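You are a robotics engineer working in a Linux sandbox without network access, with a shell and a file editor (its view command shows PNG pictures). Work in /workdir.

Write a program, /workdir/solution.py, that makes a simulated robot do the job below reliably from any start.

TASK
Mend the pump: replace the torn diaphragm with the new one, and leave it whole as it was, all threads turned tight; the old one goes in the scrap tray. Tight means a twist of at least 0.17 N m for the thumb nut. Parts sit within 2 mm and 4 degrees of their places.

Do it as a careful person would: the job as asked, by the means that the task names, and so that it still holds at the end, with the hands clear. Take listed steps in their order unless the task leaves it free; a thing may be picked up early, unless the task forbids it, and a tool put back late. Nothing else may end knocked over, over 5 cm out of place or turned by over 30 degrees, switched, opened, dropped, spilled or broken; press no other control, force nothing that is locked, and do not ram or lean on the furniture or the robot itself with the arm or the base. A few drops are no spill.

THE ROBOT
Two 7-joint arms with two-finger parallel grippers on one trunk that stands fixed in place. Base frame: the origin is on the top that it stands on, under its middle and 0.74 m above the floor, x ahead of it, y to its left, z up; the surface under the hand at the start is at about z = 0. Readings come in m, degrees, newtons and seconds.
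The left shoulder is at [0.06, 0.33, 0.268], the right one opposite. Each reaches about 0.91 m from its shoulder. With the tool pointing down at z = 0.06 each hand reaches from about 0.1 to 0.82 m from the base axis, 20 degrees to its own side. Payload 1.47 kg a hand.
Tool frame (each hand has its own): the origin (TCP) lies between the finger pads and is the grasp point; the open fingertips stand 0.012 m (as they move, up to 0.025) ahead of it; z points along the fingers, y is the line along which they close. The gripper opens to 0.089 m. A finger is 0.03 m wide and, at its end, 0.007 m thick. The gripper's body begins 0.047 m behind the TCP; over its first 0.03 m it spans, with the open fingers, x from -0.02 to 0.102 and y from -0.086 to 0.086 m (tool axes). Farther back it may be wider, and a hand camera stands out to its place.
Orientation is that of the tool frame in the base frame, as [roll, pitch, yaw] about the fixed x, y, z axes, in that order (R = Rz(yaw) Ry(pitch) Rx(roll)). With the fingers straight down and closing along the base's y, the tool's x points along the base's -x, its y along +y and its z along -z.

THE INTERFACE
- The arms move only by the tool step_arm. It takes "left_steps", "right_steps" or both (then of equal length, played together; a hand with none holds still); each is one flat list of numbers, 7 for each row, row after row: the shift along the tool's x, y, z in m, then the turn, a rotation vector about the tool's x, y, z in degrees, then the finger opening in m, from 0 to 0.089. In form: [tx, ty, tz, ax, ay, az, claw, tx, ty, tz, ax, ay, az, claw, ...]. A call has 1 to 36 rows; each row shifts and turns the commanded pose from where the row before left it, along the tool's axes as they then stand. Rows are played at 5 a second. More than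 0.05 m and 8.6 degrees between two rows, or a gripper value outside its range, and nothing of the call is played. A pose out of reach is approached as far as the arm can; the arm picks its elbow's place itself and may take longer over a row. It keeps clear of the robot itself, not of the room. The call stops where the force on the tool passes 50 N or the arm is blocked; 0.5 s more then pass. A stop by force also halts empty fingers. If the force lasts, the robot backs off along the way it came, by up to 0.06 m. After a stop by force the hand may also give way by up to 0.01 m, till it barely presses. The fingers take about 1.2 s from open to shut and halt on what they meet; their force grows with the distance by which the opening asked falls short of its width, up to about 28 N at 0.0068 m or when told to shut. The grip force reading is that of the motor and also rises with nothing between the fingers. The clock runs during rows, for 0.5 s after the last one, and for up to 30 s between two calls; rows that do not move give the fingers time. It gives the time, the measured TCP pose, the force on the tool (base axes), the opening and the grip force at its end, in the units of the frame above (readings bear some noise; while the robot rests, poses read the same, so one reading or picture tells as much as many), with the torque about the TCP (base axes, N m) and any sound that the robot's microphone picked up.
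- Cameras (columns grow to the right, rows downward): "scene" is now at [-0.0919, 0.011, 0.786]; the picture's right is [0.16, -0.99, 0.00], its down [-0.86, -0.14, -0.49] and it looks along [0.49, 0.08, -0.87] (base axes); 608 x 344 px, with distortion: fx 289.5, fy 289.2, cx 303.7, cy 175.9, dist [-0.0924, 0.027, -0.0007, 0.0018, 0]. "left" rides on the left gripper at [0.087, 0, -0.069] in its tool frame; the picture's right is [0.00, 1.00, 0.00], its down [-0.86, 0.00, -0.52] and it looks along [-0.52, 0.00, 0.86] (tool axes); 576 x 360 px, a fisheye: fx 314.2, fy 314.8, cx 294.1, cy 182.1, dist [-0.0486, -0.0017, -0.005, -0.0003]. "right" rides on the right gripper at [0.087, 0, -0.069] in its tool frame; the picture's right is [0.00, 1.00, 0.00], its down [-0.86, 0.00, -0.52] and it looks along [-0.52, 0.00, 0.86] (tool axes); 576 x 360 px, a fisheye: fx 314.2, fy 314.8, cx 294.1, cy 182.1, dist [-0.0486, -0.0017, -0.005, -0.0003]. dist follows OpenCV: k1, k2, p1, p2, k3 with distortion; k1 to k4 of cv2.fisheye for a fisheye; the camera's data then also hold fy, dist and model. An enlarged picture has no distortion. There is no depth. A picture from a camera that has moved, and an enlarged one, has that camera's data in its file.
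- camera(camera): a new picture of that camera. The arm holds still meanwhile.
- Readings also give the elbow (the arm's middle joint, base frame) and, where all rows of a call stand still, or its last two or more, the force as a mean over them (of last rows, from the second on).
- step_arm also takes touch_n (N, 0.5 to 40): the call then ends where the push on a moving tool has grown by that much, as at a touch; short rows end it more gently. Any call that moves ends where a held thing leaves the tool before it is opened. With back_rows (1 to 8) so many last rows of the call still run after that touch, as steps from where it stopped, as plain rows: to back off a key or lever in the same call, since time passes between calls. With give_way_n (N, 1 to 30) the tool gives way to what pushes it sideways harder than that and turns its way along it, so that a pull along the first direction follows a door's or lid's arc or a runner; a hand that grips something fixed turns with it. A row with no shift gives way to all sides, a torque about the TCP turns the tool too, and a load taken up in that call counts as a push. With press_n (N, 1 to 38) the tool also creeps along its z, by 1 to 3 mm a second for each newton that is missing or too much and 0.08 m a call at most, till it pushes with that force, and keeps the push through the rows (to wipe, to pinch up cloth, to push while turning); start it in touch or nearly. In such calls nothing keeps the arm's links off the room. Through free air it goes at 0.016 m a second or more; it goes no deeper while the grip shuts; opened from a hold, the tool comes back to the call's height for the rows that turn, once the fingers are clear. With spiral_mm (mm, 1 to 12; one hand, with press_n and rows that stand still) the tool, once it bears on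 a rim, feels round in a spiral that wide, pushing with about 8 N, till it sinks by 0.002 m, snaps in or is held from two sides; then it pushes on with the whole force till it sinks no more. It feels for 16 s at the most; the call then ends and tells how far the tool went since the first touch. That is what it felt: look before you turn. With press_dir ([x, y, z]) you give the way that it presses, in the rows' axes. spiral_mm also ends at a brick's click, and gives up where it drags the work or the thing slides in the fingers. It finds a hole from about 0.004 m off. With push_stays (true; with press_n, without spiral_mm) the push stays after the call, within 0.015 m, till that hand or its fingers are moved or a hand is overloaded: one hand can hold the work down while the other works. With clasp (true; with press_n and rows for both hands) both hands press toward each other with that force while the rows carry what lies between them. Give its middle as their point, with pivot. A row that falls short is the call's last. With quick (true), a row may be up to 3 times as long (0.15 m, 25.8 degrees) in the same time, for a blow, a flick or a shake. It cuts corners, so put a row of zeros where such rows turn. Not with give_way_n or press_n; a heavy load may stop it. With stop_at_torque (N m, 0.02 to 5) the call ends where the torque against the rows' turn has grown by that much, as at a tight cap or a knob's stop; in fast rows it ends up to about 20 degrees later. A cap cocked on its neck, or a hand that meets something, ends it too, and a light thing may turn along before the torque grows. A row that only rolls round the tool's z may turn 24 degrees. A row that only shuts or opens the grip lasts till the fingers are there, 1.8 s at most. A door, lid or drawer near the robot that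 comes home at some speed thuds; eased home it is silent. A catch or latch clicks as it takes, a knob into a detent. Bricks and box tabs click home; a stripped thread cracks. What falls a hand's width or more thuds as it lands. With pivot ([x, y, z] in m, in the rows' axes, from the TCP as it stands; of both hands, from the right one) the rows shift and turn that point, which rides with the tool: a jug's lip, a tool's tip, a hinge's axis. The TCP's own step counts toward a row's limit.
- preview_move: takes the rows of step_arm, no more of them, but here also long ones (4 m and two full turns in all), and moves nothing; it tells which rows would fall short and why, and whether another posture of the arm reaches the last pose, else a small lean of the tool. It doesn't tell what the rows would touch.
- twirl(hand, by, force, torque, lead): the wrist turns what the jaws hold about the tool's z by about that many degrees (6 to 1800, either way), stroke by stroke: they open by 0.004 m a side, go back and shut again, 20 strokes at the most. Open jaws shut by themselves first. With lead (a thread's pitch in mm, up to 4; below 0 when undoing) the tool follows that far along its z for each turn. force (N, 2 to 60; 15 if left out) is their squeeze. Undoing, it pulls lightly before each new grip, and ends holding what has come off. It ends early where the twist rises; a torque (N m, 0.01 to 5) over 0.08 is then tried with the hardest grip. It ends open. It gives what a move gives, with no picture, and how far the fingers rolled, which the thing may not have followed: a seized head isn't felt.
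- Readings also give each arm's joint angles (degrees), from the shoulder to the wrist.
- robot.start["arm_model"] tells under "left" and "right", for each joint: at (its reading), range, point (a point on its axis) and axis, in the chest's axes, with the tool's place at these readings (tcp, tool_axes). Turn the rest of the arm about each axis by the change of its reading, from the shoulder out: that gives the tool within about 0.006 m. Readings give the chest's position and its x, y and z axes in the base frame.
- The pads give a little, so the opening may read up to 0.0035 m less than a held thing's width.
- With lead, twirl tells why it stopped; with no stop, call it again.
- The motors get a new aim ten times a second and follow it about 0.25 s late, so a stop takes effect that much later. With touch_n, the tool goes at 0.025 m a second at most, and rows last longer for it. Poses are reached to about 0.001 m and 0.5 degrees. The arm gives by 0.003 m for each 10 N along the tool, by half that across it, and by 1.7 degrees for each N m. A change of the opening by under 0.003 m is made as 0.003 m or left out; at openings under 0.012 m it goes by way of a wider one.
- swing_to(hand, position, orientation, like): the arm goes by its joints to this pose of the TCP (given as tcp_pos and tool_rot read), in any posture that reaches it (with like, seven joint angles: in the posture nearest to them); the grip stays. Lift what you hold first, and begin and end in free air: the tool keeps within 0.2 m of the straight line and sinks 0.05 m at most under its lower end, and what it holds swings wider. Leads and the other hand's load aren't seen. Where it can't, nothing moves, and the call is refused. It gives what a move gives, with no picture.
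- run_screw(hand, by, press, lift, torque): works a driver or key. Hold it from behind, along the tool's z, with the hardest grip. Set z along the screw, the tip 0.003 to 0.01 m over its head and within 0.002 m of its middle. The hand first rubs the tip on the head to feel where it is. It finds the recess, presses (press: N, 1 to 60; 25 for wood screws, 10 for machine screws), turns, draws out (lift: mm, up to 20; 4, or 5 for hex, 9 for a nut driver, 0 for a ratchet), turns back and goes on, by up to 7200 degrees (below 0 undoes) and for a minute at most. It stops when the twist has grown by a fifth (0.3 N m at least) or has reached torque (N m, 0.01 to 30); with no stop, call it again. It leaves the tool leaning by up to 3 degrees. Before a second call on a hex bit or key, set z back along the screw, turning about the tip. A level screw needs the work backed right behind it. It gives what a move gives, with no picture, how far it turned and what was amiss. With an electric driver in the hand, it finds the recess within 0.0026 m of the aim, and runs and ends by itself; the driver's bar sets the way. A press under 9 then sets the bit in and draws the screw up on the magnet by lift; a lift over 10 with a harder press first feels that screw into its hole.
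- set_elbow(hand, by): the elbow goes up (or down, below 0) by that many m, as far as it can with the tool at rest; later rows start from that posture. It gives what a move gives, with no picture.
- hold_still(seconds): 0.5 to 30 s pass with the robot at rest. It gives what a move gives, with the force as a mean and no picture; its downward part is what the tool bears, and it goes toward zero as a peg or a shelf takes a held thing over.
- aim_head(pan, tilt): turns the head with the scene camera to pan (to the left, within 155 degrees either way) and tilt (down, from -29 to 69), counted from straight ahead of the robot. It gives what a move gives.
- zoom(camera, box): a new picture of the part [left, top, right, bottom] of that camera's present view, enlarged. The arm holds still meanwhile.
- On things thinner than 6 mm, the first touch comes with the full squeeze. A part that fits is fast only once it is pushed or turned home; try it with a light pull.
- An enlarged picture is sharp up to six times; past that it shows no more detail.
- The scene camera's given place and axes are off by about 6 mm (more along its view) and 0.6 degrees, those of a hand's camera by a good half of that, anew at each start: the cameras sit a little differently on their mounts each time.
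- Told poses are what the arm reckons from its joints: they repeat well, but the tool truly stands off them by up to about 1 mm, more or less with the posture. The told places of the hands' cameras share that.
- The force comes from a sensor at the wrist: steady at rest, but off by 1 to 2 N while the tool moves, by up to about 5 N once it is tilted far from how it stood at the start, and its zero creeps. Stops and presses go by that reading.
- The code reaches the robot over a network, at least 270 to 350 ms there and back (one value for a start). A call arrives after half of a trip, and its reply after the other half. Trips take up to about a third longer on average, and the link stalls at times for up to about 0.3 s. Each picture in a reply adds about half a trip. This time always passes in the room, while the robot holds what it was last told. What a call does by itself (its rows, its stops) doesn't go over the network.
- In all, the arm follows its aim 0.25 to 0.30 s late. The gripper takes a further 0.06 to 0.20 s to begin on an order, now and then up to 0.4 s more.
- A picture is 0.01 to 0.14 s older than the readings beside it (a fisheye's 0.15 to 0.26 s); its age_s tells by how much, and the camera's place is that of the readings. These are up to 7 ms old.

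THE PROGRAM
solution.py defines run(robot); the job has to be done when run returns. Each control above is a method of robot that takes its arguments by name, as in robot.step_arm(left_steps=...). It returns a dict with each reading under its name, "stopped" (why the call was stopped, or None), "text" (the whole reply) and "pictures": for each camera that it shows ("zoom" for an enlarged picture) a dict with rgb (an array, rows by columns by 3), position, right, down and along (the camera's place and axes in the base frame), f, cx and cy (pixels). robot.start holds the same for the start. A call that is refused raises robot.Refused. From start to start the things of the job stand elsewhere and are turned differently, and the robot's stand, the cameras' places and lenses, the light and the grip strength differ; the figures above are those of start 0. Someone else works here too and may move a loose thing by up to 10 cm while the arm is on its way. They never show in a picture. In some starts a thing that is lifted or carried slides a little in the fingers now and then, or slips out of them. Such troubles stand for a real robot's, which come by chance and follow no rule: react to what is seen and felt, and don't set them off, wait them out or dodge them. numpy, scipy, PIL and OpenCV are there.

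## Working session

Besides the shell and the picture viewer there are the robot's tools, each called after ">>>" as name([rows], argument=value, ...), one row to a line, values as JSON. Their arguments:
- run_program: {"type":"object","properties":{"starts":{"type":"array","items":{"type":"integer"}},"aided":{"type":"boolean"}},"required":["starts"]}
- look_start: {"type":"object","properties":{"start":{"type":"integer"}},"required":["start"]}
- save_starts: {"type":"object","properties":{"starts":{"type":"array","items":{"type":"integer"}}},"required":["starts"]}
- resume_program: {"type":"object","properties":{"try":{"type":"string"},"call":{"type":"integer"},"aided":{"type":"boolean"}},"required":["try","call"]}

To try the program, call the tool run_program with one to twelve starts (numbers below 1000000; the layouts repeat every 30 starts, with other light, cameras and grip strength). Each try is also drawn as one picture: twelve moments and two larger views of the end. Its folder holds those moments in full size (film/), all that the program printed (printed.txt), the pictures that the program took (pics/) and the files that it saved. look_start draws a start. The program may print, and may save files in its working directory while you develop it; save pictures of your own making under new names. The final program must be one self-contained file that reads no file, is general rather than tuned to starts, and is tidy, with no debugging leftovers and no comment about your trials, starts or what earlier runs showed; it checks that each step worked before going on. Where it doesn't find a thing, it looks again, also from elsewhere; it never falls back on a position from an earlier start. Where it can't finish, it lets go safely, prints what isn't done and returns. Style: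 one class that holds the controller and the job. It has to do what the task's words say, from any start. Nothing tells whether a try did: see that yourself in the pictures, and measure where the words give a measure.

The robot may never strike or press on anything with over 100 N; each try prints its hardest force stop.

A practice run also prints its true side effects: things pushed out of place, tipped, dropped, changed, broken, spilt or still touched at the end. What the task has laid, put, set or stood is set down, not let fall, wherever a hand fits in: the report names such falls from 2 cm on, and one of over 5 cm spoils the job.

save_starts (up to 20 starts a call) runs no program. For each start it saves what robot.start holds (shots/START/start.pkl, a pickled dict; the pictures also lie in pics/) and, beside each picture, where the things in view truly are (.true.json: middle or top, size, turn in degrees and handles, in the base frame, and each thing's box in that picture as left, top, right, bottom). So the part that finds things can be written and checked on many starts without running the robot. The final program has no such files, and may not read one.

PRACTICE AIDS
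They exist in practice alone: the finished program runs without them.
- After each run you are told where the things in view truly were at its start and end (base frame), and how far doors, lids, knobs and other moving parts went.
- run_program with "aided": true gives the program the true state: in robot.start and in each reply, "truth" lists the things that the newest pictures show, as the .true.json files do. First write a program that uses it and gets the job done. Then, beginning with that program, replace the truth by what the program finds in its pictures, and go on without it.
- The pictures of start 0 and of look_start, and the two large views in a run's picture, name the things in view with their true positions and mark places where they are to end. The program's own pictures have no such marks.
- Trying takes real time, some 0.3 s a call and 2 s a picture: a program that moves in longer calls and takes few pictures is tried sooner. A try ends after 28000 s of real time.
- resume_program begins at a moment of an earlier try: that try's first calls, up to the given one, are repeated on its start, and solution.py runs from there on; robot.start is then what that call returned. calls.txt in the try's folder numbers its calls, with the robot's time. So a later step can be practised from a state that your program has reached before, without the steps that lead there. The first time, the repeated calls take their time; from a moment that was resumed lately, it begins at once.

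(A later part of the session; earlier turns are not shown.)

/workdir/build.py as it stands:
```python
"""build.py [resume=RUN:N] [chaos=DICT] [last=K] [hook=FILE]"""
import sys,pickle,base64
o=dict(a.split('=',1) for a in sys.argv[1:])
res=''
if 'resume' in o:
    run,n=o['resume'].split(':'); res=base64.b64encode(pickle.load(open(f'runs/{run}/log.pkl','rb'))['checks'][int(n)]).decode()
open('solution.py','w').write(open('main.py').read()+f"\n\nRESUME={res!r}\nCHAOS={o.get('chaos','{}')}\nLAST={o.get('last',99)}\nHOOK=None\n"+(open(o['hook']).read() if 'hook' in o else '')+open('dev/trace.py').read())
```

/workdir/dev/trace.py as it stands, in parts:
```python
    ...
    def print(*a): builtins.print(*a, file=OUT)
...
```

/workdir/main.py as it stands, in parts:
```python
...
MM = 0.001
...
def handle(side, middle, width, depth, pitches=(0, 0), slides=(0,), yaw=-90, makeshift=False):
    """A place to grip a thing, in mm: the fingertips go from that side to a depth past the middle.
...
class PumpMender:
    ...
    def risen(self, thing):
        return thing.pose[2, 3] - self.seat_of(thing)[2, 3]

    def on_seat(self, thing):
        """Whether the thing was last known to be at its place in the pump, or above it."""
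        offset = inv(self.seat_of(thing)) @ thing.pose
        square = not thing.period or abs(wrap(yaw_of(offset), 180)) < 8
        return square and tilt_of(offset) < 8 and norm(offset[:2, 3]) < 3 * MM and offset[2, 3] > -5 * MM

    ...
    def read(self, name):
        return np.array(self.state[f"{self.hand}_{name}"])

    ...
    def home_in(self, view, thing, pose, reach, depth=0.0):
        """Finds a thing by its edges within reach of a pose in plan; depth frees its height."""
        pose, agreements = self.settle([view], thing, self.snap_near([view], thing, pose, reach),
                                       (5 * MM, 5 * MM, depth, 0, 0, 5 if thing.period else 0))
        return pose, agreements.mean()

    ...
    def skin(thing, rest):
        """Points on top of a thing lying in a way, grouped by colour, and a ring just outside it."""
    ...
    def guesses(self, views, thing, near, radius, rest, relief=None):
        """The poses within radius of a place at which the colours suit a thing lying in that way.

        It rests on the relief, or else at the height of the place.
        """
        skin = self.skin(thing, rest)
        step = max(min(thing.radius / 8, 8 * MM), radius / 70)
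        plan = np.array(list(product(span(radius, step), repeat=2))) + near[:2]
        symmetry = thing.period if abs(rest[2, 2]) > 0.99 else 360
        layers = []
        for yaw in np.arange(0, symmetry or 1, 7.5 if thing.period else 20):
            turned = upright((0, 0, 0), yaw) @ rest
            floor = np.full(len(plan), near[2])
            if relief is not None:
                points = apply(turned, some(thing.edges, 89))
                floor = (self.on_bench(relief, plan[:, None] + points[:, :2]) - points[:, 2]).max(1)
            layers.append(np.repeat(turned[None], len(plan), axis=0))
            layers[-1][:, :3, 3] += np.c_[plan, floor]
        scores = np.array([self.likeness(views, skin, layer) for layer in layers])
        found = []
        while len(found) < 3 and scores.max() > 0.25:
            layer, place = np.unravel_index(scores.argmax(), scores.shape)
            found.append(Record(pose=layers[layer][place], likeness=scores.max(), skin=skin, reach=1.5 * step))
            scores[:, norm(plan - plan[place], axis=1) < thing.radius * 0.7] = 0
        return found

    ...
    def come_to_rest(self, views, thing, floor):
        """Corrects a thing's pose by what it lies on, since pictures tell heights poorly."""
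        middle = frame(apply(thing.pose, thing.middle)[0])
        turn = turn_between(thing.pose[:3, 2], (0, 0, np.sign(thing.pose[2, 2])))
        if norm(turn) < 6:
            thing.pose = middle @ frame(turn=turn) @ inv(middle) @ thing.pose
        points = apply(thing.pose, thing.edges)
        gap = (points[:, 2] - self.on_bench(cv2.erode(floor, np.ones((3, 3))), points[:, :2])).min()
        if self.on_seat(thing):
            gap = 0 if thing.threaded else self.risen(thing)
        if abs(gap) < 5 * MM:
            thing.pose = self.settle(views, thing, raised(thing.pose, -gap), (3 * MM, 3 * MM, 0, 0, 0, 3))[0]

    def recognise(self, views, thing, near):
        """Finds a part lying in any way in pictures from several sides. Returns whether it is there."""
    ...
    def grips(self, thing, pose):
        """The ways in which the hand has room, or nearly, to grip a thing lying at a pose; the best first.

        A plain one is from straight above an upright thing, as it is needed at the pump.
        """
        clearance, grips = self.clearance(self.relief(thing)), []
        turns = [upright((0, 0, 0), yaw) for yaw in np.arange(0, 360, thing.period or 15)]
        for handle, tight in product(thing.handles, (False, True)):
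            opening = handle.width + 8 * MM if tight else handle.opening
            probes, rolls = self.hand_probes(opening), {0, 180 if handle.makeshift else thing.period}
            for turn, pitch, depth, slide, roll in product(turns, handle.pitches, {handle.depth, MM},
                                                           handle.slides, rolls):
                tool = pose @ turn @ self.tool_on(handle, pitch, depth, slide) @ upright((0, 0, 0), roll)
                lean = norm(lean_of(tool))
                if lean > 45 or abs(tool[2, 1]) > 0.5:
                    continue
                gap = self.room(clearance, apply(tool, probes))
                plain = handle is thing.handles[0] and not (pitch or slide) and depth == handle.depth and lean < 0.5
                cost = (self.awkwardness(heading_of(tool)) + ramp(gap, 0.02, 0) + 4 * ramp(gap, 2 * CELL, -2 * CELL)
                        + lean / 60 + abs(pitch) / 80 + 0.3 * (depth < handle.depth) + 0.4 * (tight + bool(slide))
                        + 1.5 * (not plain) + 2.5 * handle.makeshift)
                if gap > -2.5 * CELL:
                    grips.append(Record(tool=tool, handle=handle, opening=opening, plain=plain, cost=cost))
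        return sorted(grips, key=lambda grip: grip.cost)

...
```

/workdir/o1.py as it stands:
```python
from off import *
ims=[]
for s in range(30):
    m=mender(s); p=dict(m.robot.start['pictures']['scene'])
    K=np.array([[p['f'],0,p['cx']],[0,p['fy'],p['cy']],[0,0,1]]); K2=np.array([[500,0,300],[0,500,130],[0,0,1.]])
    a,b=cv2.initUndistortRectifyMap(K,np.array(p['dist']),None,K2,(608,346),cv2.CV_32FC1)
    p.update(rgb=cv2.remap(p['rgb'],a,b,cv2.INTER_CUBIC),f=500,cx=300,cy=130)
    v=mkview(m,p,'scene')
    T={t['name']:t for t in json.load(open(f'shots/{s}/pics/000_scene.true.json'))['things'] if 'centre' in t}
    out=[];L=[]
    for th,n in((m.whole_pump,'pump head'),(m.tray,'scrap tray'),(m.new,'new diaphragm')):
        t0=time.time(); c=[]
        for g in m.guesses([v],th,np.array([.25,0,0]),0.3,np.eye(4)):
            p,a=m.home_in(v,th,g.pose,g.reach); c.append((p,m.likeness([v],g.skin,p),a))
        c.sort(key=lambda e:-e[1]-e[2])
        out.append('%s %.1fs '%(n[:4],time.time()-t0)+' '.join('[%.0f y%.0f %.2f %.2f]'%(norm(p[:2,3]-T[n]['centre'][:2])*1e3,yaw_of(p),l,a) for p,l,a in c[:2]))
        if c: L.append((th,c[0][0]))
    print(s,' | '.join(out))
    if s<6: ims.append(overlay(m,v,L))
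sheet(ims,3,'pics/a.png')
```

```bash
cd /workdir && python - <<'E'
s=open('main.py').read()
def rep(a,b):
    global s
    assert s.count(a)==1,(s.count(a),a)
    s=s.replace(a,b)
rep('''        """Corrects a thing's pose by what it lies on, since pictures tell heights poorly."""
''','''        """Corrects a part's pose by the bench, tray or seat that it lies on, since pictures tell heights poorly."""
''')
rep('''        if self.on_seat(thing):
            gap = 0 if thing.threaded else self.risen(thing)
        if abs(gap) < 5 * MM:
''','''        if self.on_seat(thing):
            gap = 0 if thing.threaded else self.risen(thing)
        elif points[:, 2].min() > 0.01:
            return
        if abs(gap) < 5 * MM:
''')
rep('0.3 * (depth < handle.depth)','0.4 * (depth <= MM)')
rep('''        found = []
        for guess in self.guesses([view], thing, near, radius, np.eye(4)):
            pose, agreement = self.home_in(view, thing, guess.pose, guess.reach)
            likeness = self.likeness([view], guess.skin, pose)
''','''        guesses, skin, found = self.guesses([view], thing, near, radius, np.eye(4)), self.skin(thing, np.eye(4)), []
        if thing.pose is not None:
            guesses.append(Record(pose=thing.pose, reach=3 * MM))
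        for guess in guesses:
            pose, agreement = self.home_in(view, thing, guess.pose, guess.reach)
            likeness = self.likeness([view], skin, pose)
''')
rep('likeness=scores.max(), skin=skin, reach','likeness=scores.max(), reach')
open('main.py','w').write(s)
E
grep -n "guess.skin" main.py; python build.py resume=036_start110:188 last=5
```

```text
(no output)
```

>>> resume_program(try="036_start110", call=188, aided=true)

```text
start 110: the program ran to its end; ended at 645 s after 91 calls; force stops 0; side effects: none; picture: runs/039_start110/film.png
truly, at the start (base frame, m): new diaphragm middle [0.268, 0.155, 0.007], turned 166.0 degrees; valve plate middle [0.298, -0.08, 0.06], turned -90.0 degrees; pump head middle [0.298, -0.08, 0.079], turned -90.0 degrees; thumb nut middle [0.298, -0.051, 0.095], turned -90.0 degrees; thumb nut middle [0.298, -0.109, 0.095], turned -90.0 degrees; scrap tray top [0.229, -0.177, 0.004], turned -56.0 degrees; pump leaflet middle [0.569, -0.094, 0.133], turned -96.0 degrees; knurled nut middle [0.318, 0.222, 0.014], turned -90.0 degrees; knurled nut middle [0.258, 0.222, 0.014], turned -90.0 degrees; small fan middle [0.418, 0.295, 0.008], turned -90.0 degrees; heat sink middle [0.288, 0.293, 0.019], turned -90.0 degrees; scrap tray middle [0.229, -0.177, 0.011], turned -56.0 degrees
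truly, at the end (base frame, m): new diaphragm middle [0.268, 0.155, 0.007], turned 166.0 degrees; valve plate middle [0.395, 0.063, 0.01], turned -120.0 degrees; pump head middle [0.189, 0.076, 0.009], turned -90.0 degrees; pump valve middle [0.401, 0.074, 0.022], turned -120.0 degrees; pump valve middle [0.389, 0.054, 0.022], turned -120.0 degrees; thumb nut middle [0.358, -0.189, 0.008], turned -96.0 degrees; thumb nut middle [0.298, 0.027, 0.008], turned 112.0 degrees; torn diaphragm middle [0.228, -0.175, 0.011], turned 40.0 degrees; scrap tray top [0.229, -0.177, 0.004], turned -56.0 degrees; mainboard test stand middle [0.308, 0.49, 0.021], turned -90.0 degrees; graphics card middle [0.462, 0.523, 0.04], turned -90.0 degrees; processor middle [0.468, 0.419, 0.021], turned -90.0 degrees; heat sink middle [0.288, 0.293, 0.019], turned -90.0 degrees; small fan middle [0.418, 0.295, 0.008], turned -90.0 degrees; knurled nut middle [0.318, 0.222, 0.014], turned -90.0 degrees; knurled nut middle [0.258, 0.222, 0.014], turned -90.0 degrees
The pump is mended.
```

```bash
cd /workdir && awk 'length>120{print FILENAME": "FNR": "length}' main.py; python -m pyflakes main.py 2>&1 | head; python - <<'E'
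import re,ast
s=open('main.py').read(); t=ast.parse(s)
names=[n.name for n in ast.walk(t) if isinstance(n,ast.FunctionDef)]+[x.id for n in t.body if isinstance(n,ast.Assign) for x in n.targets]
print([n for n in names if len(re.findall(r'\b'+n+r'\b',s))<2])
E
grep -n -i "start \|trial\|earlier\|debug\|truth\|open(" main.py | grep -v "start = \|start\[" | head; wc -l main.py; python o1.py 2>&1 | tail -3
```

```text
python3.13: No module named pyflakes
['__init__']
140:            points.append(start + distance * along)
584:        def errors(trial):
586:                ((self.project(view, apply(seen_at(trial * spread, view), m.edges)) - m.pixels) * m.normals).sum(1)
921:        for start in (135, 115):
924:                heading = yaw_of(self.tool()) + start - turn - self.wind()
1503 main.py
    p,a=m.home_in(v,th,g.pose,g.reach); c.append((p,m.likeness([v],g.skin,p),a))
                                                                   ^^^^^^
AttributeError: 'types.SimpleNamespace' object has no attribute 'skin'
```

```bash
cd /workdir && sed -i 's/g\.skin/m.skin(th,np.eye(4))/' o1.py && python o1.py 2>&1 | tail -3 | cut -c1-200; cp main.py main_v8.py; cp main.py solution.py
```

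```text
27 pump 3.7s [5 y-0 0.63 0.55] [266 y-12 0.31 0.20] | scra 0.8s [6 y90 0.87 0.50] [35 y92 0.51 0.41] | new  0.1s [5 y0 0.78 0.62] [20 y0 0.16 0.20]
28 pump 3.7s [11 y0 0.62 0.54] [271 y-10 0.33 0.33] | scra 0.8s [10 y91 0.88 0.48] [30 y92 0.51 0.48] | new  0.1s [11 y0 0.66 0.51] [23 y0 0.23 0.16]
29 pump 3.8s [8 y0 0.60 0.57] [299 y-17 0.38 0.16] | scra 0.8s [7 y91 0.90 0.56] [56 y180 0.41 0.32] | new  0.2s [9 y0 0.73 0.64] [7 y0 0.27 0.20]
```

>>> run_program(starts=[200,201,202,203,204,205,206,207,208,209,210,211])

```text
start 200: the program ran to its end; ended at 837 s after 377 calls; force stops 0; side effects: none; picture: runs/040_start200/film.png
truly, at the start (base frame, m): new diaphragm middle [0.268, 0.155, 0.007], turned 166.0 degrees; valve plate middle [0.298, -0.08, 0.06], turned -90.0 degrees; pump head middle [0.298, -0.08, 0.079], turned -90.0 degrees; thumb nut middle [0.298, -0.051, 0.095], turned -90.0 degrees; thumb nut middle [0.298, -0.109, 0.095], turned -90.0 degrees; scrap tray top [0.229, -0.177, 0.004], turned -56.0 degrees; scrap tray middle [0.229, -0.177, 0.011], turned -56.0 degrees; pump leaflet middle [0.569, -0.094, 0.133], turned -96.0 degrees; knurled nut middle [0.318, 0.222, 0.014], turned -90.0 degrees; knurled nut middle [0.258, 0.222, 0.014], turned -90.0 degrees; heat sink middle [0.288, 0.293, 0.019], turned -90.0 degrees; small fan middle [0.418, 0.295, 0.008], turned -90.0 degrees
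truly, at the end (base frame, m): new diaphragm middle [0.298, -0.079, 0.053], turned -13.0 degrees; valve plate middle [0.299, -0.079, 0.06], turned -90.0 degrees; pump head middle [0.298, -0.08, 0.079], turned -90.0 degrees; thumb nut middle [0.298, -0.051, 0.095], turned 56.0 degrees; thumb nut middle [0.298, -0.109, 0.095], turned 125.0 degrees; torn diaphragm middle [0.227, -0.176, 0.011], turned -150.0 degrees; scrap tray top [0.229, -0.177, 0.004], turned -56.0 degrees; mainboard test stand middle [0.308, 0.49, 0.021], turned -90.0 degrees; graphics card middle [0.462, 0.523, 0.04], turned -90.0 degrees; processor middle [0.468, 0.419, 0.021], turned -90.0 degrees; heat sink middle [0.288, 0.293, 0.019], turned -90.0 degrees; small fan middle [0.418, 0.295, 0.008], turned -90.0 degrees; knurled nut middle [0.318, 0.222, 0.014], turned -90.0 degrees; knurled nut middle [0.258, 0.222, 0.014], turned -90.0 degrees; mainboard leaflet middle [0.622, 0.49, 0.133], turned -90.0 degrees; scrap tray middle [0.229, -0.177, 0.011], turned -56.0 degrees
The first thumb nut bears a twist of 0.34 N m.
The second thumb nut bears a twist of 0.32 N m.
The pump is mended.

start 201: the program ran to its end; ended at 831 s after 388 calls; force stops 0; side effects: none; picture: runs/040_start201/film.png
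truly, at the start (base frame, m): new diaphragm middle [0.189, -0.156, 0.007], turned 13.0 degrees; valve plate middle [0.248, 0.02, 0.06], turned -90.0 degrees; pump head middle [0.248, 0.02, 0.079], turned -90.0 degrees; thumb nut middle [0.248, 0.049, 0.095], turned -90.0 degrees; thumb nut middle [0.248, -0.009, 0.095], turned -90.0 degrees; scrap tray top [0.306, 0.189, 0.004], turned -58.0 degrees; pump leaflet middle [0.527, -0.069, 0.133], turned -101.0 degrees; scrap tray middle [0.306, 0.189, 0.011], turned -58.0 degrees; knurled nut middle [0.268, 0.322, 0.014], turned -90.0 degrees; knurled nut middle [0.208, 0.322, 0.014], turned -90.0 degrees; small fan middle [0.368, 0.395, 0.008], turned -90.0 degrees
truly, at the end (base frame, m): new diaphragm middle [0.248, 0.021, 0.053], turned -2.0 degrees; valve plate middle [0.248, 0.02, 0.06], turned -90.0 degrees; pump head middle [0.248, 0.019, 0.079], turned -90.0 degrees; thumb nut middle [0.248, 0.049, 0.095], turned 50.0 degrees; thumb nut middle [0.248, -0.009, 0.095], turned 118.0 degrees; torn diaphragm middle [0.308, 0.185, 0.011], turned -135.0 degrees; scrap tray top [0.306, 0.189, 0.004], turned -58.0 degrees; small fan middle [0.368, 0.395, 0.008], turned -90.0 degrees; heat sink middle [0.238, 0.393, 0.019], turned -90.0 degrees; knurled nut middle [0.268, 0.322, 0.014], turned -90.0 degrees; processor middle [0.418, 0.519, 0.021], turned -90.0 degrees; knurled nut middle [0.208, 0.322, 0.014], turned -90.0 degrees; graphics card middle [0.412, 0.623, 0.04], turned -90.0 degrees; mainboard test stand middle [0.258, 0.59, 0.021], turned -90.0 degrees; mainboard leaflet middle [0.571, 0.59, 0.133], turned -90.0 degrees; scrap tray middle [0.306, 0.189, 0.011], turned -58.0 degrees
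The first thumb nut bears a twist of 0.33 N m.
The second thumb nut bears a twist of 0.36 N m.
The pump is mended.

start 202: the program ran to its end; ended at 861 s after 410 calls; force stops 0; side effects: none; picture: runs/040_start202/film.png
truly, at the start (base frame, m): new diaphragm middle [0.198, 0.207, 0.007], turned -1.0 degrees; valve plate middle [0.298, -0.03, 0.06], turned -90.0 degrees; pump head middle [0.298, -0.03, 0.079], turned -90.0 degrees; thumb nut middle [0.298, -0.001, 0.095], turned -90.0 degrees; thumb nut middle [0.298, -0.059, 0.095], turned -90.0 degrees; scrap tray top [0.368, -0.175, 0.004], turned -90.0 degrees; knurled nut middle [0.318, 0.272, 0.014], turned -90.0 degrees; small fan middle [0.418, 0.345, 0.008], turned -90.0 degrees; knurled nut middle [0.258, 0.272, 0.014], turned -90.0 degrees; heat sink middle [0.288, 0.343, 0.019], turned -90.0 degrees; scrap tray middle [0.368, -0.175, 0.011], turned -90.0 degrees; pump leaflet middle [0.597, -0.108, 0.133], turned -84.0 degrees; processor middle [0.468, 0.469, 0.021], turned -90.0 degrees; mainboard leaflet middle [0.622, 0.54, 0.133], turned -90.0 degrees
truly, at the end (base frame, m): new diaphragm middle [0.298, -0.03, 0.053], turned 14.0 degrees; valve plate middle [0.298, -0.03, 0.06], turned -90.0 degrees; pump head middle [0.298, -0.03, 0.079], turned -90.0 degrees; thumb nut middle [0.298, -0.001, 0.095], turned 158.0 degrees; thumb nut middle [0.298, -0.059, 0.095], turned 108.0 degrees; torn diaphragm middle [0.368, -0.178, 0.011], turned -30.0 degrees; scrap tray top [0.368, -0.175, 0.004], turned -90.0 degrees; heat sink middle [0.288, 0.343, 0.019], turned -90.0 degrees; processor middle [0.468, 0.469, 0.021], turned -90.0 degrees; small fan middle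 [0.418, 0.345, 0.008], turned -90.0 degrees; mainboard test stand middle [0.308, 0.54, 0.021], turned -90.0 degrees; knurled nut middle [0.318, 0.272, 0.014], turned -90.0 degrees; graphics card middle [0.462, 0.573, 0.04], turned -90.0 degrees; knurled nut middle [0.258, 0.272, 0.014], turned -90.0 degrees; mainboard leaflet middle [0.622, 0.54, 0.133], turned -90.0 degrees; scrap tray middle [0.368, -0.175, 0.011], turned -90.0 degrees
The first thumb nut bears a twist of 0.32 N m.
The second thumb nut bears a twist of 0.35 N m.
The pump is mended.

start 203: the program ran to its end; ended at 839 s after 409 calls; force stops 0; side effects: none; picture: runs/040_start203/film.png
truly, at the start (base frame, m): new diaphragm middle [0.197, 0.109, 0.007], turned 52.0 degrees; valve plate middle [0.298, -0.03, 0.06], turned -90.0 degrees; pump head middle [0.298, -0.03, 0.079], turned -90.0 degrees; thumb nut middle [0.298, -0.001, 0.095], turned -90.0 degrees; thumb nut middle [0.298, -0.059, 0.095], turned -90.0 degrees; scrap tray top [0.351, 0.167, 0.004], turned 174.0 degrees; scrap tray middle [0.351, 0.167, 0.011], turned 174.0 degrees; knurled nut middle [0.318, 0.272, 0.014], turned -90.0 degrees; small fan middle [0.418, 0.345, 0.008], turned -90.0 degrees; knurled nut middle [0.258, 0.272, 0.014], turned -90.0 degrees; pump leaflet middle [0.581, -0.122, 0.133], turned -99.0 degrees; heat sink middle [0.288, 0.343, 0.019], turned -90.0 degrees; processor middle [0.468, 0.469, 0.021], turned -90.0 degrees
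truly, at the end (base frame, m): new diaphragm middle [0.298, -0.029, 0.053], turned 55.0 degrees; valve plate middle [0.298, -0.029, 0.06], turned -90.0 degrees; pump head middle [0.298, -0.03, 0.079], turned -90.0 degrees; thumb nut middle [0.298, -0.001, 0.095], turned 114.0 degrees; thumb nut middle [0.298, -0.059, 0.095], turned 106.0 degrees; torn diaphragm middle [0.35, 0.166, 0.011], turned -90.0 degrees; scrap tray top [0.351, 0.167, 0.004], turned 174.0 degrees; heat sink middle [0.288, 0.343, 0.019], turned -90.0 degrees; processor middle [0.468, 0.469, 0.021], turned -90.0 degrees; small fan middle [0.418, 0.345, 0.008], turned -90.0 degrees; mainboard test stand middle [0.308, 0.54, 0.021], turned -90.0 degrees; knurled nut middle [0.318, 0.272, 0.014], turned -90.0 degrees; graphics card middle [0.462, 0.573, 0.04], turned -90.0 degrees; knurled nut middle [0.258, 0.272, 0.014], turned -90.0 degrees; mainboard leaflet middle [0.621, 0.54, 0.133], turned -90.0 degrees; scrap tray middle [0.351, 0.167, 0.011], turned 174.0 degrees
The pump head has left the fingers.
The new diaphragm has slid in the fingers.
The first thumb nut bears a twist of 0.36 N m.
The second thumb nut bears a twist of 0.36 N m.
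The pump is mended.

start 204: the program ran to its end; ended at 791 s after 386 calls; force stops 0; side effects: none; picture: runs/040_start204/film.png
truly, at the start (base frame, m): new diaphragm middle [0.253, 0.168, 0.007], turned -162.0 degrees; valve plate middle [0.248, -0.03, 0.06], turned -90.0 degrees; pump head middle [0.248, -0.03, 0.079], turned -90.0 degrees; thumb nut middle [0.248, -0.001, 0.095], turned -90.0 degrees; thumb nut middle [0.248, -0.059, 0.095], turned -90.0 degrees; scrap tray top [0.144, -0.007, 0.004], turned 61.0 degrees; pump leaflet middle [0.499, 0.015, 0.133], turned -81.0 degrees; knurled nut middle [0.268, 0.272, 0.014], turned -90.0 degrees; small fan middle [0.368, 0.345, 0.008], turned -90.0 degrees; knurled nut middle [0.208, 0.272, 0.014], turned -90.0 degrees; heat sink middle [0.238, 0.343, 0.019], turned -90.0 degrees; processor middle [0.418, 0.469, 0.021], turned -90.0 degrees; mainboard leaflet middle [0.572, 0.54, 0.133], turned -90.0 degrees; graphics card middle [0.412, 0.573, 0.04], turned -90.0 degrees
truly, at the end (base frame, m): new diaphragm middle [0.247, -0.03, 0.053], turned -163.0 degrees; valve plate middle [0.248, -0.03, 0.06], turned -90.0 degrees; pump head middle [0.247, -0.031, 0.079], turned -90.0 degrees; thumb nut middle [0.248, -0.001, 0.095], turned 117.0 degrees; thumb nut middle [0.248, -0.059, 0.095], turned 114.0 degrees; torn diaphragm middle [0.141, -0.006, 0.011], turned 150.0 degrees; scrap tray top [0.144, -0.007, 0.004], turned 61.0 degrees; processor middle [0.418, 0.469, 0.021], turned -90.0 degrees; small fan middle [0.368, 0.345, 0.008], turned -90.0 degrees; graphics card middle [0.412, 0.573, 0.04], turned -90.0 degrees; heat sink middle [0.238, 0.343, 0.019],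 turned -90.0 degrees; knurled nut middle [0.268, 0.272, 0.014], turned -90.0 degrees; mainboard test stand middle [0.258, 0.54, 0.021], turned -90.0 degrees; mainboard leaflet middle [0.572, 0.54, 0.133], turned -90.0 degrees; knurled nut middle [0.208, 0.272, 0.014], turned -90.0 degrees
The first thumb nut bears a twist of 0.43 N m.
The second thumb nut bears a twist of 0.32 N m.
The pump is mended.

start 205: the program ran to its end; ended at 775 s after 387 calls; force stops 0; side effects: none; picture: runs/040_start205/film.png
truly, at the start (base frame, m): new diaphragm middle [0.256, -0.15, 0.007], turned -139.0 degrees; valve plate middle [0.298, -0.03, 0.06], turned -90.0 degrees; pump head middle [0.298, -0.03, 0.079], turned -90.0 degrees; thumb nut middle [0.298, -0.001, 0.095], turned -90.0 degrees; thumb nut middle [0.298, -0.059, 0.095], turned -90.0 degrees; scrap tray top [0.368, -0.175, 0.004], turned -90.0 degrees; scrap tray middle [0.368, -0.175, 0.011], turned -90.0 degrees; pump leaflet middle [0.591, -0.02, 0.133], turned -89.0 degrees; knurled nut middle [0.318, 0.272, 0.014], turned -90.0 degrees; knurled nut middle [0.258, 0.272, 0.014], turned -90.0 degrees; small fan middle [0.418, 0.345, 0.008], turned -90.0 degrees; heat sink middle [0.288, 0.343, 0.019], turned -90.0 degrees
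truly, at the end (base frame, m): new diaphragm middle [0.298, -0.03, 0.053], turned -139.0 degrees; valve plate middle [0.298, -0.03, 0.06], turned -90.0 degrees; pump head middle [0.297, -0.031, 0.079], turned -90.0 degrees; thumb nut middle [0.298, -0.001, 0.095], turned 146.0 degrees; thumb nut middle [0.298, -0.059, 0.095], turned 118.0 degrees; torn diaphragm middle [0.366, -0.176, 0.011], turned -165.0 degrees; scrap tray top [0.368, -0.175, 0.004], turned -90.0 degrees; heat sink middle [0.288, 0.343, 0.019], turned -90.0 degrees; processor middle [0.468, 0.469, 0.021], turned -90.0 degrees; small fan middle [0.418, 0.345, 0.008], turned -90.0 degrees; knurled nut middle [0.318, 0.272, 0.014], turned -90.0 degrees; mainboard test stand middle [0.308, 0.54, 0.021], turned -90.0 degrees; graphics card middle [0.462, 0.573, 0.04], turned -90.0 degrees; knurled nut middle [0.258, 0.272, 0.014], turned -90.0 degrees; mainboard leaflet middle [0.621, 0.54, 0.133], turned -90.0 degrees; scrap tray middle [0.368, -0.175, 0.011], turned -90.0 degrees
The first thumb nut bears a twist of 0.41 N m.
The second thumb nut bears a twist of 0.37 N m.
The pump is mended.

start 206: the program ran to its end; ended at 769 s after 380 calls; force stops 0; side effects: none; picture: runs/040_start206/film.png
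truly, at the start (base frame, m): new diaphragm middle [0.165, 0.102, 0.007], turned 118.0 degrees; valve plate middle [0.248, -0.08, 0.06], turned -90.0 degrees; pump head middle [0.248, -0.08, 0.079], turned -90.0 degrees; thumb nut middle [0.248, -0.051, 0.095], turned -90.0 degrees; thumb nut middle [0.248, -0.109, 0.095], turned -90.0 degrees; scrap tray top [0.314, 0.032, 0.004], turned -174.0 degrees; pump leaflet middle [0.531, -0.012, 0.133], turned -101.0 degrees; scrap tray middle [0.314, 0.032, 0.011], turned -174.0 degrees; knurled nut middle [0.268, 0.222, 0.014], turned -90.0 degrees; knurled nut middle [0.208, 0.222, 0.014], turned -90.0 degrees; small fan middle [0.368, 0.295, 0.008], turned -90.0 degrees; heat sink middle [0.238, 0.293, 0.019], turned -90.0 degrees
truly, at the end (base frame, m): new diaphragm middle [0.249, -0.08, 0.053], turned -47.0 degrees; valve plate middle [0.248, -0.08, 0.06], turned -90.0 degrees; pump head middle [0.248, -0.08, 0.079], turned -90.0 degrees; thumb nut middle [0.248, -0.051, 0.095], turned 134.0 degrees; thumb nut middle [0.248, -0.109, 0.095], turned 127.0 degrees; torn diaphragm middle [0.312, 0.031, 0.011], turned -45.0 degrees; scrap tray top [0.314, 0.032, 0.004], turned -174.0 degrees; graphics card middle [0.412, 0.523, 0.04], turned -90.0 degrees; processor middle [0.418, 0.419, 0.021], turned -90.0 degrees; mainboard test stand middle [0.258, 0.49, 0.021], turned -90.0 degrees; mainboard leaflet middle [0.572, 0.49, 0.133], turned -90.0 degrees; small fan middle [0.368, 0.295, 0.008], turned -90.0 degrees; heat sink middle [0.238, 0.293, 0.019], turned -90.0 degrees; knurled nut middle [0.268, 0.222, 0.014], turned -90.0 degrees; knurled nut middle [0.208, 0.222, 0.014], turned -90.0 degrees
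The first thumb nut bears a twist of 0.39 N m.
The second thumb nut bears a twist of 0.34 N m.
The pump is mended.

start 207: the program ran to its end; ended at 903 s after 442 calls; force stops 0; side effects: none; picture: runs/040_start207/film.png
truly, at the start (base frame, m): new diaphragm middle [0.135, 0.178, 0.007], turned -110.0 degrees; valve plate middle [0.298, -0.03, 0.06], turned -90.0 degrees; pump head middle [0.298, -0.03, 0.079], turned -90.0 degrees; thumb nut middle [0.298, -0.001, 0.095], turned -90.0 degrees; thumb nut middle [0.298, -0.059, 0.095], turned -90.0 degrees; scrap tray top [0.368, -0.175, 0.004], turned -90.0 degrees; scrap tray middle [0.368, -0.175, 0.011], turned -90.0 degrees; pump leaflet middle [0.582, 0.029, 0.133], turned -87.0 degrees; knurled nut middle [0.318, 0.272, 0.014], turned -90.0 degrees; knurled nut middle [0.258, 0.272, 0.014], turned -90.0 degrees; heat sink middle [0.288, 0.343, 0.019], turned -90.0 degrees; small fan middle [0.418, 0.345, 0.008], turned -90.0 degrees
truly, at the end (base frame, m): new diaphragm middle [0.299, -0.03, 0.053], turned -123.0 degrees; valve plate middle [0.298, -0.029, 0.06], turned -90.0 degrees; pump head middle [0.298, -0.03, 0.079], turned -90.0 degrees; thumb nut middle [0.298, -0.001, 0.095], turned 125.0 degrees; thumb nut middle [0.298, -0.059, 0.095], turned 124.0 degrees; torn diaphragm middle [0.367, -0.18, 0.011], turned -165.0 degrees; scrap tray top [0.368, -0.175, 0.004], turned -90.0 degrees; heat sink middle [0.288, 0.343, 0.019], turned -90.0 degrees; processor middle [0.468, 0.469, 0.021], turned -90.0 degrees; small fan middle [0.418, 0.345, 0.008], turned -90.0 degrees; mainboard test stand middle [0.308, 0.54, 0.021], turned -90.0 degrees; knurled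 nut middle [0.318, 0.272, 0.014], turned -90.0 degrees; graphics card middle [0.462, 0.573, 0.04], turned -90.0 degrees; knurled nut middle [0.258, 0.272, 0.014], turned -90.0 degrees; mainboard leaflet middle [0.621, 0.54, 0.133], turned -90.0 degrees; scrap tray middle [0.368, -0.175, 0.011], turned -90.0 degrees
The first thumb nut bears a twist of 0.32 N m.
The second thumb nut bears a twist of 0.35 N m.
The pump is mended.

start 208: the program ran to its end; ended at 1716 s after 827 calls; force stops 0; side effects: none; picture: runs/040_start208/film.png
truly, at the start (base frame, m): new diaphragm middle [0.414, 0.125, 0.007], turned 96.0 degrees; valve plate middle [0.298, -0.03, 0.06], turned -90.0 degrees; pump head middle [0.298, -0.03, 0.079], turned -90.0 degrees; thumb nut middle [0.298, -0.001, 0.095], turned -90.0 degrees; thumb nut middle [0.298, -0.059, 0.095], turned -90.0 degrees; scrap tray top [0.368, -0.175, 0.004], turned -90.0 degrees; pump leaflet middle [0.582, -0.035, 0.133], turned -98.0 degrees; knurled nut middle [0.318, 0.272, 0.014], turned -90.0 degrees; small fan middle [0.418, 0.345, 0.008], turned -90.0 degrees; knurled nut middle [0.258, 0.272, 0.014], turned -90.0 degrees; scrap tray middle [0.368, -0.175, 0.011], turned -90.0 degrees; heat sink middle [0.288, 0.343, 0.019], turned -90.0 degrees; processor middle [0.468, 0.469, 0.021], turned -90.0 degrees
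truly, at the end (base frame, m): new diaphragm middle [0.298, -0.03, 0.053], turned 97.0 degrees; valve plate middle [0.298, -0.03, 0.06], turned -90.0 degrees; pump head middle [0.297, -0.031, 0.079], turned -90.0 degrees; thumb nut middle [0.298, -0.001, 0.095], turned -121.0 degrees; thumb nut middle [0.298, -0.059, 0.095], turned 162.0 degrees; torn diaphragm middle [0.366, -0.173, 0.011], turned 180.0 degrees; scrap tray top [0.368, -0.175, 0.004], turned -90.0 degrees; heat sink middle [0.288, 0.343, 0.019], turned -90.0 degrees; processor middle [0.468, 0.469, 0.021], turned -90.0 degrees; small fan middle [0.418, 0.345, 0.008], turned -90.0 degrees; mainboard test stand middle [0.308, 0.54, 0.021], turned -90.0 degrees; knurled nut middle [0.318, 0.272, 0.014], turned -90.0 degrees; graphics card middle [0.462, 0.573, 0.04], turned -90.0 degrees; knurled nut middle [0.258, 0.272, 0.014], turned -90.0 degrees; mainboard leaflet middle [0.622, 0.54, 0.133], turned -90.0 degrees; scrap tray middle [0.368, -0.175, 0.011], turned -90.0 degrees
The second thumb nut has left the fingers.
The second thumb nut has left the fingers.
The new diaphragm has slid in the fingers.
The first thumb nut bears a twist of 0.33 N m.
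The second thumb nut bears a twist of 0.34 N m.
The pump is mended.

start 209: the program ran to its end; ended at 1015 s after 498 calls; force stops 0; side effects: none; picture: runs/040_start209/film.png
truly, at the start (base frame, m): new diaphragm middle [0.244, 0.168, 0.007], turned -61.0 degrees; valve plate middle [0.298, 0.07, 0.06], turned -90.0 degrees; pump head middle [0.298, 0.07, 0.079], turned -90.0 degrees; thumb nut middle [0.298, 0.099, 0.095], turned -90.0 degrees; thumb nut middle [0.298, 0.041, 0.095], turned -90.0 degrees; scrap tray top [0.368, -0.075, 0.004], turned -90.0 degrees; pump leaflet middle [0.568, 0.008, 0.133], turned -92.0 degrees; knurled nut middle [0.318, 0.372, 0.014], turned -90.0 degrees; scrap tray middle [0.368, -0.075, 0.011], turned -90.0 degrees; knurled nut middle [0.258, 0.372, 0.014], turned -90.0 degrees; heat sink middle [0.288, 0.443, 0.019], turned -90.0 degrees; small fan middle [0.418, 0.445, 0.008], turned -90.0 degrees
truly, at the end (base frame, m): new diaphragm middle [0.298, 0.069, 0.053], turned -57.0 degrees; valve plate middle [0.298, 0.071, 0.06], turned -90.0 degrees; pump head middle [0.299, 0.071, 0.079], turned -90.0 degrees; thumb nut middle [0.298, 0.099, 0.095], turned 54.0 degrees; thumb nut middle [0.298, 0.041, 0.095], turned 123.0 degrees; torn diaphragm middle [0.366, -0.077, 0.011], turned 0.0 degrees; scrap tray top [0.368, -0.075, 0.004], turned -90.0 degrees; knurled nut middle [0.318, 0.372, 0.014], turned -90.0 degrees; heat sink middle [0.288, 0.443, 0.019], turned -90.0 degrees; knurled nut middle [0.258, 0.372, 0.014], turned -90.0 degrees; small fan middle [0.418, 0.445, 0.008], turned -90.0 degrees; processor middle [0.468, 0.569, 0.021], turned -90.0 degrees; mainboard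 test stand middle [0.308, 0.64, 0.021], turned -90.0 degrees; graphics card middle [0.462, 0.673, 0.04], turned -90.0 degrees; mainboard leaflet middle [0.622, 0.64, 0.133], turned -90.0 degrees
The new diaphragm has slid in the fingers.
The first thumb nut bears a twist of 0.35 N m.
The second thumb nut has left the fingers.
The second thumb nut bears a twist of 0.32 N m.
The pump is mended.

start 210: the program ran to its end; ended at 808 s after 390 calls; force stops 0; side effects: none; picture: runs/040_start210/film.png
truly, at the start (base frame, m): new diaphragm middle [0.229, 0.135, 0.007], turned -72.0 degrees; valve plate middle [0.248, 0.02, 0.06], turned -90.0 degrees; pump head middle [0.248, 0.02, 0.079], turned -90.0 degrees; thumb nut middle [0.248, 0.049, 0.095], turned -90.0 degrees; thumb nut middle [0.248, -0.009, 0.095], turned -90.0 degrees; scrap tray top [0.241, -0.103, 0.004], turned -109.0 degrees; pump leaflet middle [0.531, 0.113, 0.133], turned -97.0 degrees; knurled nut middle [0.268, 0.322, 0.014], turned -90.0 degrees; scrap tray middle [0.241, -0.103, 0.011], turned -109.0 degrees; knurled nut middle [0.208, 0.322, 0.014], turned -90.0 degrees; small fan middle [0.368, 0.395, 0.008], turned -90.0 degrees; heat sink middle [0.238, 0.393, 0.019], turned -90.0 degrees
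truly, at the end (base frame, m): new diaphragm middle [0.248, 0.02, 0.053], turned -72.0 degrees; valve plate middle [0.248, 0.021, 0.06], turned -90.0 degrees; pump head middle [0.248, 0.021, 0.079], turned -90.0 degrees; thumb nut middle [0.248, 0.049, 0.095], turned 127.0 degrees; thumb nut middle [0.248, -0.009, 0.095], turned 98.0 degrees; torn diaphragm middle [0.241, -0.101, 0.011], turned 151.0 degrees; scrap tray top [0.241, -0.103, 0.004], turned -109.0 degrees; small fan middle [0.368, 0.395, 0.008], turned -90.0 degrees; heat sink middle [0.238, 0.393, 0.019], turned -90.0 degrees; knurled nut middle [0.268, 0.322, 0.014], turned -90.0 degrees; processor middle [0.418, 0.519, 0.021], turned -90.0 degrees; knurled nut middle [0.208, 0.322, 0.014], turned -90.0 degrees; graphics card middle [0.412, 0.623, 0.04], turned -90.0 degrees; mainboard test stand middle [0.258, 0.59, 0.021], turned -90.0 degrees; mainboard leaflet middle [0.572, 0.59, 0.133], turned -90.0 degrees
The first thumb nut bears a twist of 0.36 N m.
The second thumb nut has slid in the fingers.
The second thumb nut bears a twist of 0.32 N m.
The pump is mended.

start 211: the program ran to its end; ended at 778 s after 381 calls; force stops 0; side effects: none; picture: runs/040_start211/film.png
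truly, at the start (base frame, m): new diaphragm middle [0.247, 0.15, 0.007], turned -39.0 degrees; valve plate middle [0.298, -0.03, 0.06], turned -90.0 degrees; pump head middle [0.298, -0.03, 0.079], turned -90.0 degrees; thumb nut middle [0.298, -0.001, 0.095], turned -90.0 degrees; thumb nut middle [0.298, -0.059, 0.095], turned -90.0 degrees; scrap tray top [0.368, -0.175, 0.004], turned -90.0 degrees; scrap tray middle [0.368, -0.175, 0.011], turned -90.0 degrees; pump leaflet middle [0.599, -0.084, 0.133], turned -96.0 degrees; knurled nut middle [0.318, 0.272, 0.014], turned -90.0 degrees; knurled nut middle [0.258, 0.272, 0.014], turned -90.0 degrees; heat sink middle [0.288, 0.343, 0.019], turned -90.0 degrees; small fan middle [0.418, 0.345, 0.008], turned -90.0 degrees
truly, at the end (base frame, m): new diaphragm middle [0.298, -0.03, 0.053], turned -38.0 degrees; valve plate middle [0.298, -0.029, 0.06], turned -90.0 degrees; pump head middle [0.299, -0.029, 0.079], turned -90.0 degrees; thumb nut middle [0.298, -0.001, 0.095], turned 153.0 degrees; thumb nut middle [0.298, -0.059, 0.095], turned 115.0 degrees; torn diaphragm middle [0.367, -0.174, 0.011], turned -180.0 degrees; scrap tray top [0.368, -0.175, 0.004], turned -90.0 degrees; heat sink middle [0.288, 0.343, 0.019], turned -90.0 degrees; processor middle [0.468, 0.469, 0.021], turned -90.0 degrees; small fan middle [0.418, 0.345, 0.008], turned -90.0 degrees; mainboard test stand middle [0.308, 0.54, 0.021], turned -90.0 degrees; knurled nut middle [0.318, 0.272, 0.014], turned -90.0 degrees; graphics card middle [0.462, 0.573, 0.04], turned -90.0 degrees; knurled nut middle [0.258, 0.272, 0.014], turned -90.0 degrees; mainboard leaflet middle [0.621, 0.54, 0.133], turned -90.0 degrees; scrap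 tray middle [0.368, -0.175, 0.011], turned -90.0 degrees
The first thumb nut bears a twist of 0.34 N m.
The second thumb nut bears a twist of 0.37 N m.
The pump is mended.
```

```bash
cd /workdir; cmp main.py solution.py && echo same; ls runs/040_start208 runs/040_start208/film | head -30; head -3 runs/040_start208/calls.txt | cut -c1-200; for r in 200 207 208; do echo $r $(grep -c zoom runs/040_start$r/calls.txt) $(ls runs/040_start$r/pics | wc -l); done; python - <<'E'
import cv2
print(cv2.imread('runs/040_start208/film.png').shape)
E
```

```text
same
runs/040_start208:
calls.txt
film
film.png
pics
printed.txt
solution.py

runs/040_start208/film:
00_0s.png
01_53s.png
02_99s.png
03_149s.png
04_257s.png
05_398s.png
06_612s.png
07_801s.png
08_987s.png
09_1159s.png
10_1428s.png
11_1716s.png
1 3.0 s step_arm
2 5.6 s step_arm
3 7.1 s aim_head
200 31 70
207 36 80
208 73 154
(1000, 1280, 3)
```

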